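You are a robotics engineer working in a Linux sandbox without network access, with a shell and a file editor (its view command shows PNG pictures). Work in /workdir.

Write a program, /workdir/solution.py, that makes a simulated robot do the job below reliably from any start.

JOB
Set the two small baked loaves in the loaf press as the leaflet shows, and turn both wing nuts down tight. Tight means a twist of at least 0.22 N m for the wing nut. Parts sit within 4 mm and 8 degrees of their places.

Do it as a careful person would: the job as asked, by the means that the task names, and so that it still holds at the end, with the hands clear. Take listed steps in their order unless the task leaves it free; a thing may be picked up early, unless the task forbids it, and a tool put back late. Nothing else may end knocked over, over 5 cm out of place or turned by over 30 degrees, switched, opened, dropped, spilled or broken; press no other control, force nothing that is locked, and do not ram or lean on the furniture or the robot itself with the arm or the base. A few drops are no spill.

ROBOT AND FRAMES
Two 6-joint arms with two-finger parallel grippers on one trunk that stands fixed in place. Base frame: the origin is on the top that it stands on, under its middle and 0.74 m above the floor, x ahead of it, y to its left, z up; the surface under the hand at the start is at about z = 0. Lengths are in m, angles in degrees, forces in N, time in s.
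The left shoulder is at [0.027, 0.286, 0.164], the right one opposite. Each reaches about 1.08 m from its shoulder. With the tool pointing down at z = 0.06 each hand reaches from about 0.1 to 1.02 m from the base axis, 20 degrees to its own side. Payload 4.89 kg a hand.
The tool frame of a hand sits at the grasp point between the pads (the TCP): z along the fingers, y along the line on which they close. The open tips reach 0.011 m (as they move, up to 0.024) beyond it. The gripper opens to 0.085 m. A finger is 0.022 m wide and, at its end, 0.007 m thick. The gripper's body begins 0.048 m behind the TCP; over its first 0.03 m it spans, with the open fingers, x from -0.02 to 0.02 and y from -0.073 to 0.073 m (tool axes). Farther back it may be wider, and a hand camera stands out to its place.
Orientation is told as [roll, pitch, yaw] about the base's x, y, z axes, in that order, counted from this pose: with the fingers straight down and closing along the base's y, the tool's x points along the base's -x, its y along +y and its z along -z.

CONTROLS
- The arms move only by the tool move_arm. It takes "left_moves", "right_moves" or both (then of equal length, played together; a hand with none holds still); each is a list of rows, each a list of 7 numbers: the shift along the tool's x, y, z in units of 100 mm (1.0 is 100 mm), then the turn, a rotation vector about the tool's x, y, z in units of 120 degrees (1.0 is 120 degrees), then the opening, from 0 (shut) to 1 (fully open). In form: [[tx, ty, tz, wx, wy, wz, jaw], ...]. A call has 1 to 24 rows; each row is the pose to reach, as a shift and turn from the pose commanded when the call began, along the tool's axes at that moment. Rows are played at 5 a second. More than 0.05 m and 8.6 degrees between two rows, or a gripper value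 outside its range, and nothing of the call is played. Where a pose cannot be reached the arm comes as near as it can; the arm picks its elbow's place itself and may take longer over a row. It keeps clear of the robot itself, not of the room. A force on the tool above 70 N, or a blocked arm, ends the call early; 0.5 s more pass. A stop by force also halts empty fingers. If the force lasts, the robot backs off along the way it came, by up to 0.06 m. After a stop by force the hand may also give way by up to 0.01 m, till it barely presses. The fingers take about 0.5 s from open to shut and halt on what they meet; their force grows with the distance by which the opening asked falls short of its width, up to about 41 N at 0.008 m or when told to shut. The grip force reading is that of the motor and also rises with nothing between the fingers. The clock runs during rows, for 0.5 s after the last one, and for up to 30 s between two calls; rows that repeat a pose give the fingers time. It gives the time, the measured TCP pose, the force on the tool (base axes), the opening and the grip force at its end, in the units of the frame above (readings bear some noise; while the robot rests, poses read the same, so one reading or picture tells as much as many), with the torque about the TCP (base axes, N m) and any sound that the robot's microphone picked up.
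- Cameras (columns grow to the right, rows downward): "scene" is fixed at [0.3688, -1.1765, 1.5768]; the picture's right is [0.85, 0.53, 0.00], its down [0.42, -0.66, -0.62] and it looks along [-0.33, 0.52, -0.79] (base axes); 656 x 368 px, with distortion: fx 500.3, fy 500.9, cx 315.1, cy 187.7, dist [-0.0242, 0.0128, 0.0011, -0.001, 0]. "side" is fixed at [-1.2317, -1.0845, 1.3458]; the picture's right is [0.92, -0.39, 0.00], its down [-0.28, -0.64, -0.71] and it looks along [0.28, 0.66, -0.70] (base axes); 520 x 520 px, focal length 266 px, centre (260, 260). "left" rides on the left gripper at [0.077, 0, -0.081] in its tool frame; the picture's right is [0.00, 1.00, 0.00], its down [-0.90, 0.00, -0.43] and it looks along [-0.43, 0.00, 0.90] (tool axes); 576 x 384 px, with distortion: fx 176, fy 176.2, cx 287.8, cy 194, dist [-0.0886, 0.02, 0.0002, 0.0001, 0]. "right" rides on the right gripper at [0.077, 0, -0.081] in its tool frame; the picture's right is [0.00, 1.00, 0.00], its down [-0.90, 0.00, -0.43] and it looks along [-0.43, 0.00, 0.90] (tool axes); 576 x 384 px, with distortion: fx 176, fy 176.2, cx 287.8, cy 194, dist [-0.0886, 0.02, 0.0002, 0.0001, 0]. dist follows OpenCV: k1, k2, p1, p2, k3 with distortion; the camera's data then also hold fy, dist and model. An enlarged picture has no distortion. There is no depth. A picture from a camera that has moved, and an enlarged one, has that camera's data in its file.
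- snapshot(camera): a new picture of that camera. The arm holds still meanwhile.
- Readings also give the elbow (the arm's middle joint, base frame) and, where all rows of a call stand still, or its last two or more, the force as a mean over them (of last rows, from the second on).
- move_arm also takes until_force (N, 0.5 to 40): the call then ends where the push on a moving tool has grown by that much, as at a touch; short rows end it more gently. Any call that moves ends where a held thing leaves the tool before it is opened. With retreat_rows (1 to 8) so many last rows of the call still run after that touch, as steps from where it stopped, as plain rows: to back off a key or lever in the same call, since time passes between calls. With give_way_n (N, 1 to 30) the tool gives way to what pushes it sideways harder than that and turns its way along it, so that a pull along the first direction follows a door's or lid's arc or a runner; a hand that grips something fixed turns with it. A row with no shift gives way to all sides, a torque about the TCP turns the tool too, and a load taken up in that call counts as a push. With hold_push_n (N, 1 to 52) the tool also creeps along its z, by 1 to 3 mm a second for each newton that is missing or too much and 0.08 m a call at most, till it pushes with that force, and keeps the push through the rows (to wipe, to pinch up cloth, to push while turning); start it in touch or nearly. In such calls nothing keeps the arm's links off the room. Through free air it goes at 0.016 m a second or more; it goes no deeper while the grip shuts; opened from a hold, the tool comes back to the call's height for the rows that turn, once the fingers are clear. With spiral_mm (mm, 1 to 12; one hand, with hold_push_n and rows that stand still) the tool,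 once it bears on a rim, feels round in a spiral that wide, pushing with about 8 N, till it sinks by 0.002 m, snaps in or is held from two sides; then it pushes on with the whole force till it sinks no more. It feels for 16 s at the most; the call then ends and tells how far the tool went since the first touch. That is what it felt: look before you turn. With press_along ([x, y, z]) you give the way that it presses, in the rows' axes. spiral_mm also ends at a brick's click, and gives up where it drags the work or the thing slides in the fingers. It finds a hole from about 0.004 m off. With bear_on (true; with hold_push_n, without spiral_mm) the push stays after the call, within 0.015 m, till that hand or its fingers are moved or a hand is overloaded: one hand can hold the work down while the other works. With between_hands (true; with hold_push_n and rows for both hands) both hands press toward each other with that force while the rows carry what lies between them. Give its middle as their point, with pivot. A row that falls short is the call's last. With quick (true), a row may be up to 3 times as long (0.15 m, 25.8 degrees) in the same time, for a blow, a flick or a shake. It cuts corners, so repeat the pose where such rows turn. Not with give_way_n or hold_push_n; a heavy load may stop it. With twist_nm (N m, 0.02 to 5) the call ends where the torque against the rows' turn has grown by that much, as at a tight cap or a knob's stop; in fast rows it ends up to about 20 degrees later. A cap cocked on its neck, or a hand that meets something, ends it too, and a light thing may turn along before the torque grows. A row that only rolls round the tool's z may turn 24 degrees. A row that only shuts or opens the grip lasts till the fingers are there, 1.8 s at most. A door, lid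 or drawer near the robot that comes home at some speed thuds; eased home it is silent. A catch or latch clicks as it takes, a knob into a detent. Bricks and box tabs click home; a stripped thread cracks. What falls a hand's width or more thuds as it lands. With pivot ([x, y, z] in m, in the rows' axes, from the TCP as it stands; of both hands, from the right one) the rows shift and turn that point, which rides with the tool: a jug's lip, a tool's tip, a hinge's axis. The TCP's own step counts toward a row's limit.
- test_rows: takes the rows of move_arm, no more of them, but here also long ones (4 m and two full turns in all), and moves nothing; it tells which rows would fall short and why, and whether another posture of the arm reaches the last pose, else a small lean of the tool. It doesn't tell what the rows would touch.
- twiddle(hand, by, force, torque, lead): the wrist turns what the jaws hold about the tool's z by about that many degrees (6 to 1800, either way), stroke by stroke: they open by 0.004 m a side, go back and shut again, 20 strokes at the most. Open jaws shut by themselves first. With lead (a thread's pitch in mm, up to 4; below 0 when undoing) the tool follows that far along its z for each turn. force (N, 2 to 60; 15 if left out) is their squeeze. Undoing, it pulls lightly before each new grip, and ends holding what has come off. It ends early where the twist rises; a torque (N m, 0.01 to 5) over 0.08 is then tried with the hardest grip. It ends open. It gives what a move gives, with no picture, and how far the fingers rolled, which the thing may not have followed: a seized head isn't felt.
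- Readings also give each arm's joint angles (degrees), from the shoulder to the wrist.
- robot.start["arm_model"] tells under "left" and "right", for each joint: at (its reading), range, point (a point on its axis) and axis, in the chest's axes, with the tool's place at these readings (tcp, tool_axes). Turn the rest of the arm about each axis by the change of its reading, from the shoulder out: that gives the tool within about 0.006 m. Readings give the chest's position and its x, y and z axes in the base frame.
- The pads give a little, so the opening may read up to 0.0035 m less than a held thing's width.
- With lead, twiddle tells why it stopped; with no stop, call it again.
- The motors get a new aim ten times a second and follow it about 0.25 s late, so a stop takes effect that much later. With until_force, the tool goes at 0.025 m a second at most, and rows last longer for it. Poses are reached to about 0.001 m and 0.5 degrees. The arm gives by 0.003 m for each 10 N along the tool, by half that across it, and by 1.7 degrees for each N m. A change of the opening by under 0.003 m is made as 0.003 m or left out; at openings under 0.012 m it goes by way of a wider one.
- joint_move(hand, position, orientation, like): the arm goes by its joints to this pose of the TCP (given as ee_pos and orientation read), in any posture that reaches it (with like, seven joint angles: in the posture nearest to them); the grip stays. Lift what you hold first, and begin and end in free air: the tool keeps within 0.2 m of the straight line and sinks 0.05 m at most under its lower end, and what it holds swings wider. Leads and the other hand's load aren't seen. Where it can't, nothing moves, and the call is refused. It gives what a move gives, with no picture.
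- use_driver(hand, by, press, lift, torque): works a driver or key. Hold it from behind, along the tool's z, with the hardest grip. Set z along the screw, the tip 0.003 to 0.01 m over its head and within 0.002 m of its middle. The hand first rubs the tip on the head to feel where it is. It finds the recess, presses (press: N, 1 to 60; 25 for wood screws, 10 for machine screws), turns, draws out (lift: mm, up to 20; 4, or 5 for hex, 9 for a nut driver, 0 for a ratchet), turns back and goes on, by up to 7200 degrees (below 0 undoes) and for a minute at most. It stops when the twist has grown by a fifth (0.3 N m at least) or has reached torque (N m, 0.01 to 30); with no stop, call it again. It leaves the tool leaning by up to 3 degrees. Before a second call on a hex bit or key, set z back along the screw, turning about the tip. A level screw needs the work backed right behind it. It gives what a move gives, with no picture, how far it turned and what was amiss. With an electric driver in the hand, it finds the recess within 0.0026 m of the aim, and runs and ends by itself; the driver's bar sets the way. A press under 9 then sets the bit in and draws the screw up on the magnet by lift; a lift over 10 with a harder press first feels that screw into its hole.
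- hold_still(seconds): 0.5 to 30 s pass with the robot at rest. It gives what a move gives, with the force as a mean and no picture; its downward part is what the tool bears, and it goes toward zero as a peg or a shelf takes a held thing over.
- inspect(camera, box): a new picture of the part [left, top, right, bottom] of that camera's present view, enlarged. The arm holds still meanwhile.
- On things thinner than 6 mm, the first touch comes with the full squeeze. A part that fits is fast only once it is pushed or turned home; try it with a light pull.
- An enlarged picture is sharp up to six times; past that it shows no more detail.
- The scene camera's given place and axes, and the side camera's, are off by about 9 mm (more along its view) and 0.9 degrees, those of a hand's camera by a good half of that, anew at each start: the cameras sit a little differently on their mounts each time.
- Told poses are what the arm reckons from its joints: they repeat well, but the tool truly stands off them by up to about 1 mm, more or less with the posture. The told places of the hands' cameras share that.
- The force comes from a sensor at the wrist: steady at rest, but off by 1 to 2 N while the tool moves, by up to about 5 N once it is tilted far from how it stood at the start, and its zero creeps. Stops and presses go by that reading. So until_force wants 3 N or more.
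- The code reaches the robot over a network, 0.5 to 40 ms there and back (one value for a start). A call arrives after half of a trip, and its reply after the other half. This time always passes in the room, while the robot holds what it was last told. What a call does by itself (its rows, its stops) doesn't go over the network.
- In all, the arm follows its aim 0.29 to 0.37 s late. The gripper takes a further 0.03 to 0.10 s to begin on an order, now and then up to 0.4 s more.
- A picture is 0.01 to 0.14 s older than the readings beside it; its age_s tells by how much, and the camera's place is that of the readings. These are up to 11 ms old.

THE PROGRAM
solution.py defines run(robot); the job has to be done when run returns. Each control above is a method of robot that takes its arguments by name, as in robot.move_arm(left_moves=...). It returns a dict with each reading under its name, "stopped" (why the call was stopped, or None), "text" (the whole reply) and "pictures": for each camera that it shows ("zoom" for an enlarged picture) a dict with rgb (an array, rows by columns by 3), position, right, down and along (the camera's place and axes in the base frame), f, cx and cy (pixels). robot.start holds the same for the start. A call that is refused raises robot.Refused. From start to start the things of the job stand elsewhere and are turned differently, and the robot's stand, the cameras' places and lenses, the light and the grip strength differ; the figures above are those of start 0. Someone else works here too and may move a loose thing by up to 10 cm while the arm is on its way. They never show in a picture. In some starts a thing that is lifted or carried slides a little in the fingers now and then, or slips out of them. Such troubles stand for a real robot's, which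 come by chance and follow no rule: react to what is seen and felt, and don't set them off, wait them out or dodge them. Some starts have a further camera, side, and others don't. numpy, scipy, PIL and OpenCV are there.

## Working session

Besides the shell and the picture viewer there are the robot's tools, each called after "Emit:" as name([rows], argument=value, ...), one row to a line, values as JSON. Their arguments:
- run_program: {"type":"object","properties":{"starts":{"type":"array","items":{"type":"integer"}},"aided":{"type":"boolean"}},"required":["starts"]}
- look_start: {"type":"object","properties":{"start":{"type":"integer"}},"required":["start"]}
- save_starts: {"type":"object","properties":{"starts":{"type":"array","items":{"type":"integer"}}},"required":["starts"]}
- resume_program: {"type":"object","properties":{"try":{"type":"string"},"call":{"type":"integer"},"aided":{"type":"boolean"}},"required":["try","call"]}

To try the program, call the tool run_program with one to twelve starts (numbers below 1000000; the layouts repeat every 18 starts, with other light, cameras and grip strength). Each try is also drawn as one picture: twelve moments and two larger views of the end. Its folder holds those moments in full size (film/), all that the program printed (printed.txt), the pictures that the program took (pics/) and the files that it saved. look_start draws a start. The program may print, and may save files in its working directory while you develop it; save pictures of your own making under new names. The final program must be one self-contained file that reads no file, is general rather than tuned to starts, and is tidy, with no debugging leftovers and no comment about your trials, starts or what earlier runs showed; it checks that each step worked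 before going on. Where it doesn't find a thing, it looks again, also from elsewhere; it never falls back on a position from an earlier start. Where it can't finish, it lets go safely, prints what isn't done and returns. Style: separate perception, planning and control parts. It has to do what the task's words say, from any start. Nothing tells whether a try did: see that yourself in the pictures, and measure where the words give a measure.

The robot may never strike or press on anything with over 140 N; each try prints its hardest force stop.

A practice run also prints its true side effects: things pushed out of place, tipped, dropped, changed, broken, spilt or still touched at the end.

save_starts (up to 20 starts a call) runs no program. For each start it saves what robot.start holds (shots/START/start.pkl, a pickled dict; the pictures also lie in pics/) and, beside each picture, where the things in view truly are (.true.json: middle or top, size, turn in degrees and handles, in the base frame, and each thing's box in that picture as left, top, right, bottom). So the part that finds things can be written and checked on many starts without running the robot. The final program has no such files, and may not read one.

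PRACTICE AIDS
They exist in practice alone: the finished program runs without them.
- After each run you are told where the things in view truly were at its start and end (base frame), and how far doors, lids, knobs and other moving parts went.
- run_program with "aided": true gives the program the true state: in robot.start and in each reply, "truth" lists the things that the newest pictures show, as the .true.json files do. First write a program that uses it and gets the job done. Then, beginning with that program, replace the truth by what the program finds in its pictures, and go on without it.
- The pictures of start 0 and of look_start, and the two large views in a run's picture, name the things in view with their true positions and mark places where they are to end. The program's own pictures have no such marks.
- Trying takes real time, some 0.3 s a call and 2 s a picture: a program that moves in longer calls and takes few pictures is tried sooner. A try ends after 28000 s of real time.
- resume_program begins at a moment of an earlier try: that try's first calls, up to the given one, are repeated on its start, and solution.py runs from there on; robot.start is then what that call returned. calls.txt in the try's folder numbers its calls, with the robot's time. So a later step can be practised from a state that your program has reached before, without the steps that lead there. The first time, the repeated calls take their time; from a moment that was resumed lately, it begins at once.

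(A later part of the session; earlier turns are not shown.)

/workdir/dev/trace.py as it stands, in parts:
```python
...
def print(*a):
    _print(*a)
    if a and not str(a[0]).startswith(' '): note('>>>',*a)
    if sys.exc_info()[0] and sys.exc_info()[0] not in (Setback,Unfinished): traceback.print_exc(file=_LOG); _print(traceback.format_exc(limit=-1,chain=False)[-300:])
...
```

View /tmp/end_a.png

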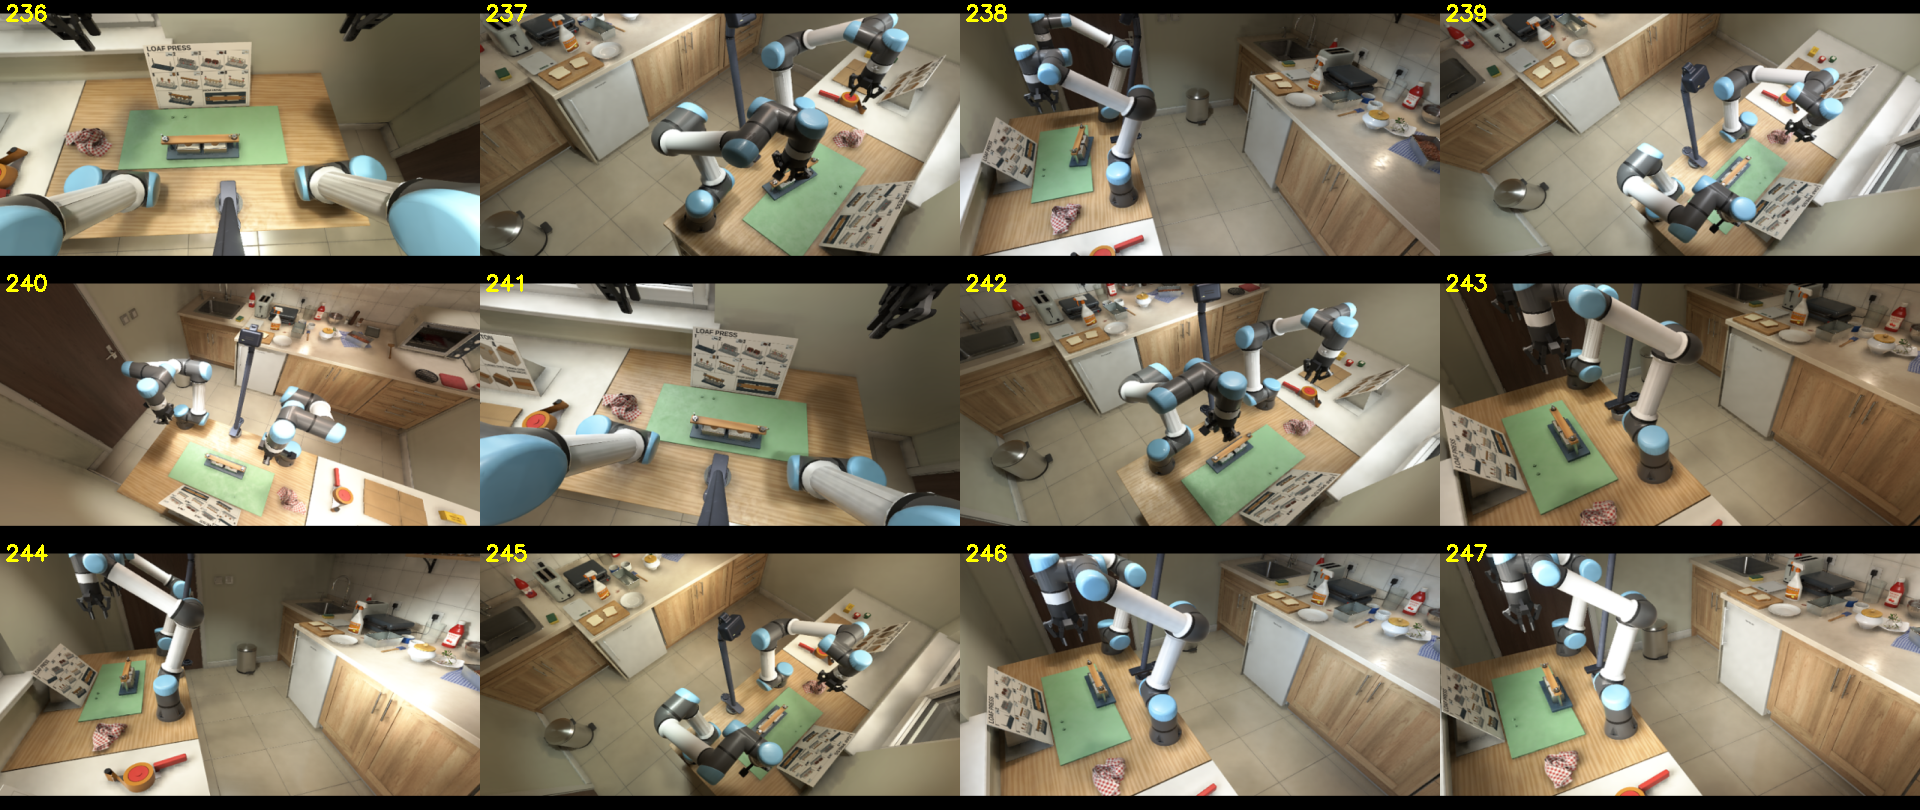

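View /tmp/q1.png

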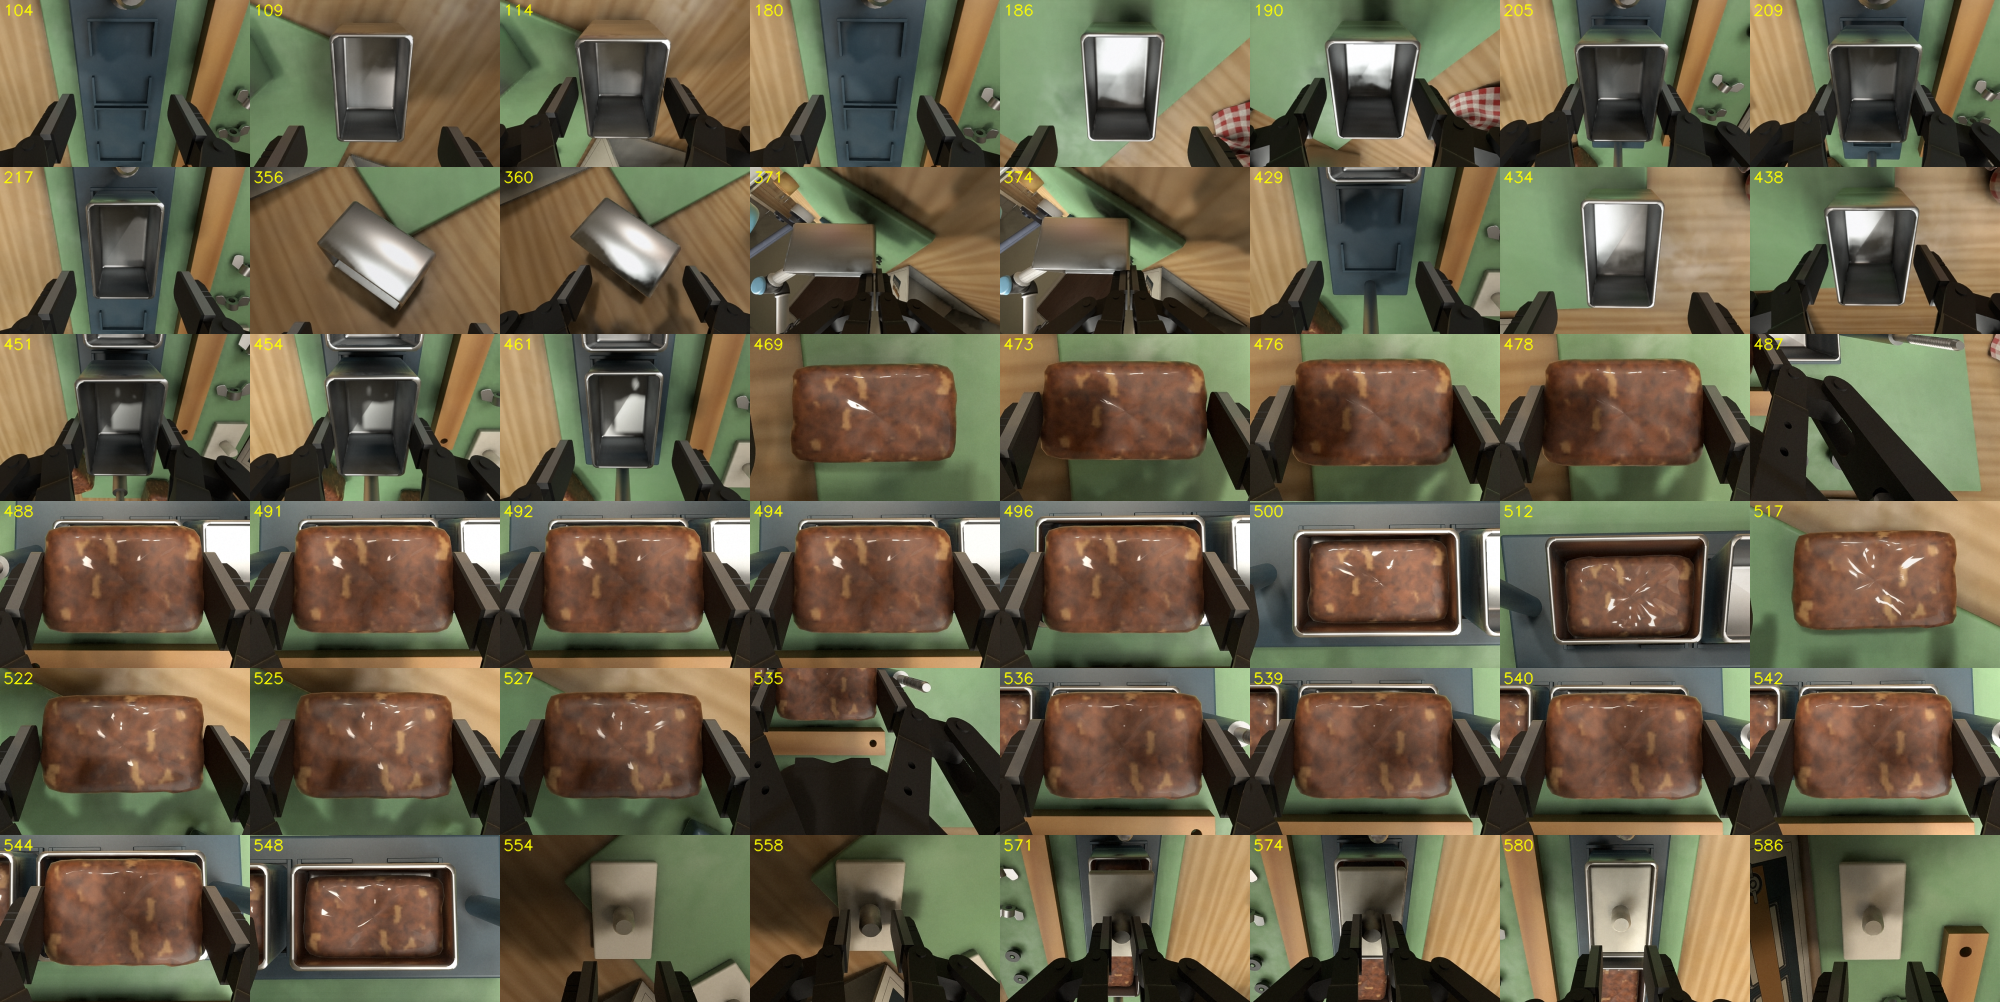

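View /tmp/q2.png

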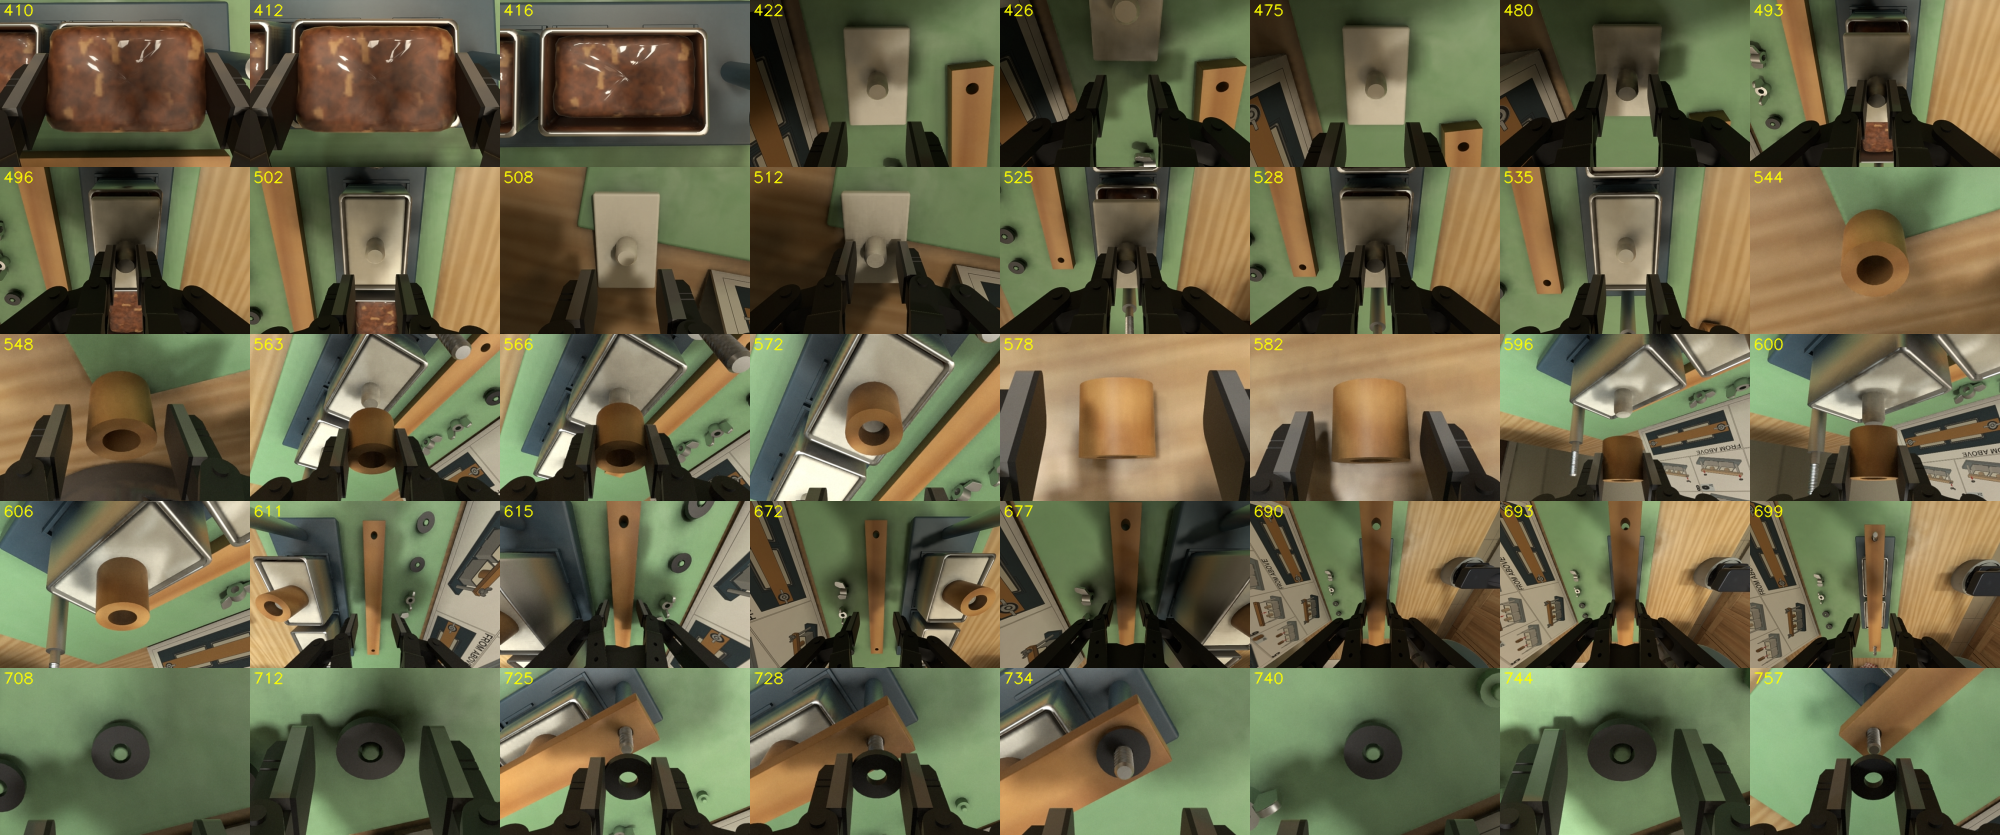

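```bash
cd /workdir && python3 - <<'EOF'
import cv2,numpy as np,glob,os
rows=[]
for d in ['045_start224','045_start225','045_start228','045_start231','045_start233','046_start237','046_start239','046_start240']:
    d='/workdir/runs/'+d
    calls=[l.split()[3] for l in open(d+'/calls.txt')]
    z=sorted(glob.glob(d+'/pics/*_zoom.png'),key=lambda p:int(os.path.basename(p).split('_')[0]))
    idx=[i for i,c in enumerate(calls) if c=='inspect']
    assert len(idx)==len(z),(d,len(idx),len(z))
    sel=[p for i,p in zip(idx,z) if calls[i-4:i]==['move_arm']*3+['hold_still'] and calls[i+1]=='test_rows']
    print(d,len(sel))
    cs=[cv2.resize(cv2.imread(p),(150,100),interpolation=cv2.INTER_AREA) for p in sel[:14]]
    cs+=[np.zeros((100,150,3),np.uint8)]*(14-len(cs))
    r=np.hstack(cs); cv2.putText(r,d[-3:],(3,15),0,0.5,(0,255,255),1,cv2.LINE_AA); rows.append(r)
cv2.imwrite('/tmp/q1.png',np.vstack(rows))
EOF
```

```text
/workdir/runs/045_start224 15
/workdir/runs/045_start225 14
/workdir/runs/045_start228 15
/workdir/runs/045_start231 14
/workdir/runs/045_start233 14
/workdir/runs/046_start237 14
/workdir/runs/046_start239 14
/workdir/runs/046_start240 14
```

View /tmp/q1.png

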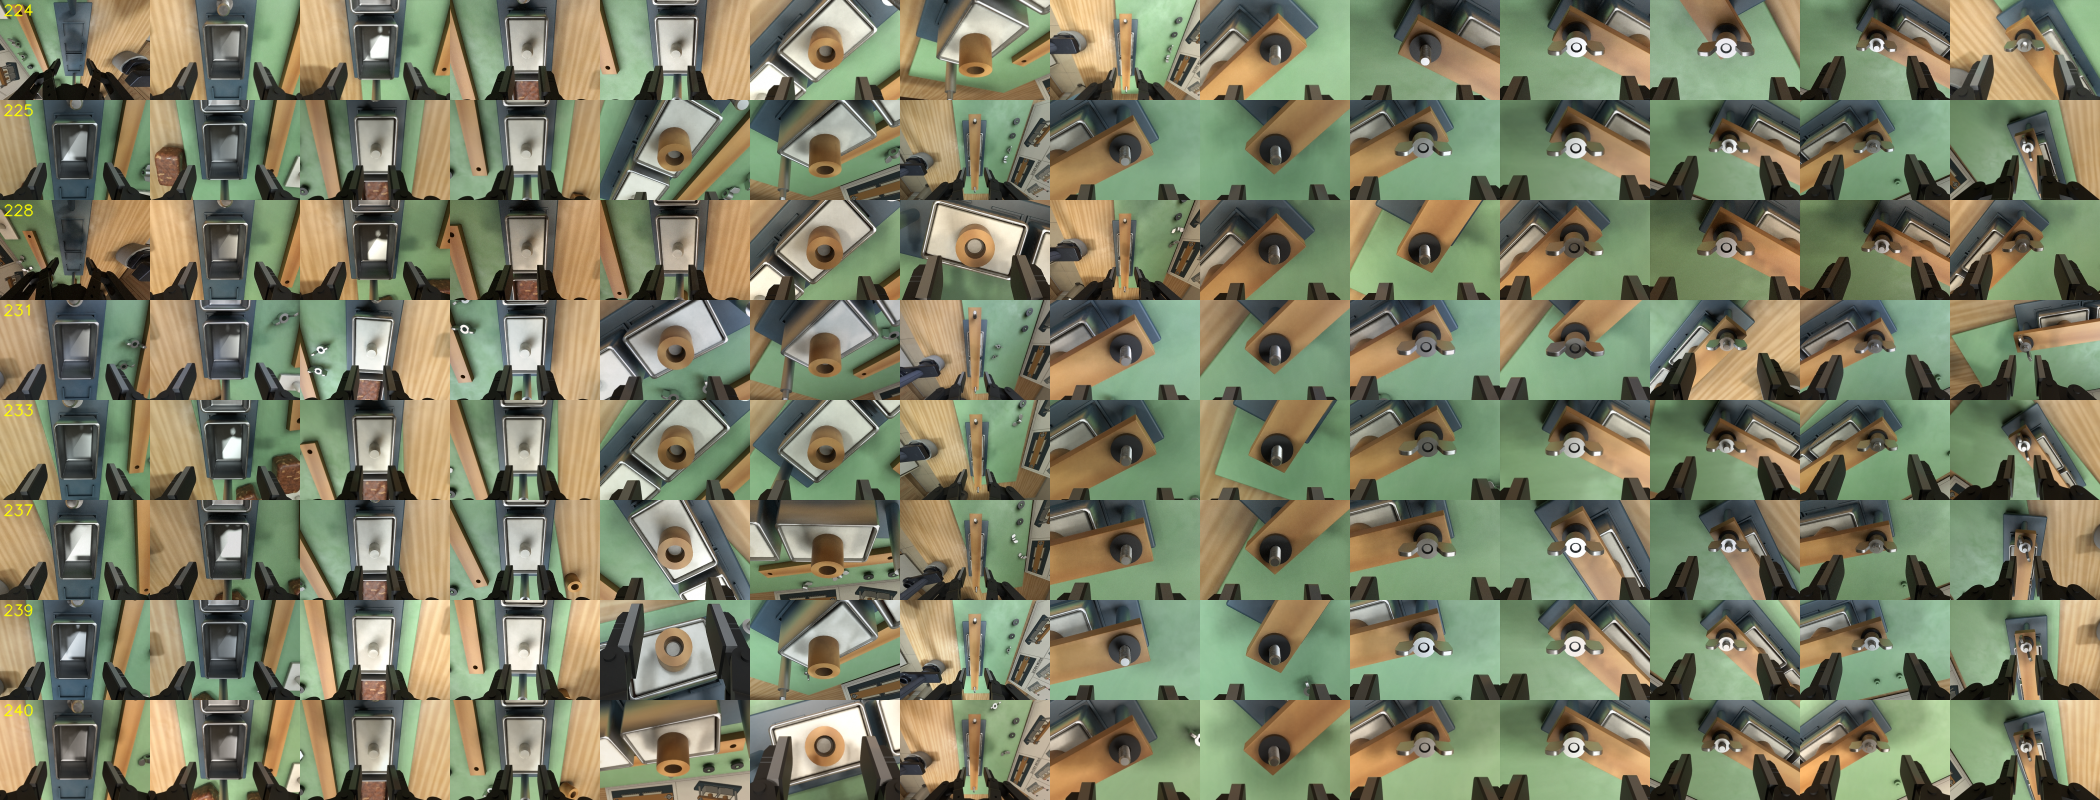

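```bash
cd /workdir && cmp solution.py /tmp/solution045.py && python3 -m py_compile solution.py && echo final-ok; cat runs/04[56]_*/printed.txt | sort | uniq -c | sort -rn; grep -l "not between" runs/04[56]_*/printed.txt | wc -l
```

```text
final-ok
     24 The loaves are in the press, and both wing nuts are tight.
     12 Setback: a wing nut is not between the fingers.
      5 Setback: a spacer is not where it was.
      4 Setback: the grip is too weak to lift a base.
      3 Setback: no hand can take a mould where it lies.
      3 Setback: a loaf is not between the fingers.
      2 Setback: a wing nut is not yet tight.
      2 Setback: a mould is not between the fingers.
      2 Setback: a loaf is not where it was.
      1 Setback: the left hand fell short of its aim.
      1 Setback: the end of the base has not come up.
      1 Setback: a plate is not where it was.
      1 Setback: a loaf is not seen in its place.
      1 Setback: a bar is not where it was.
      1 Setback: a bar is not between the fingers.
10
```

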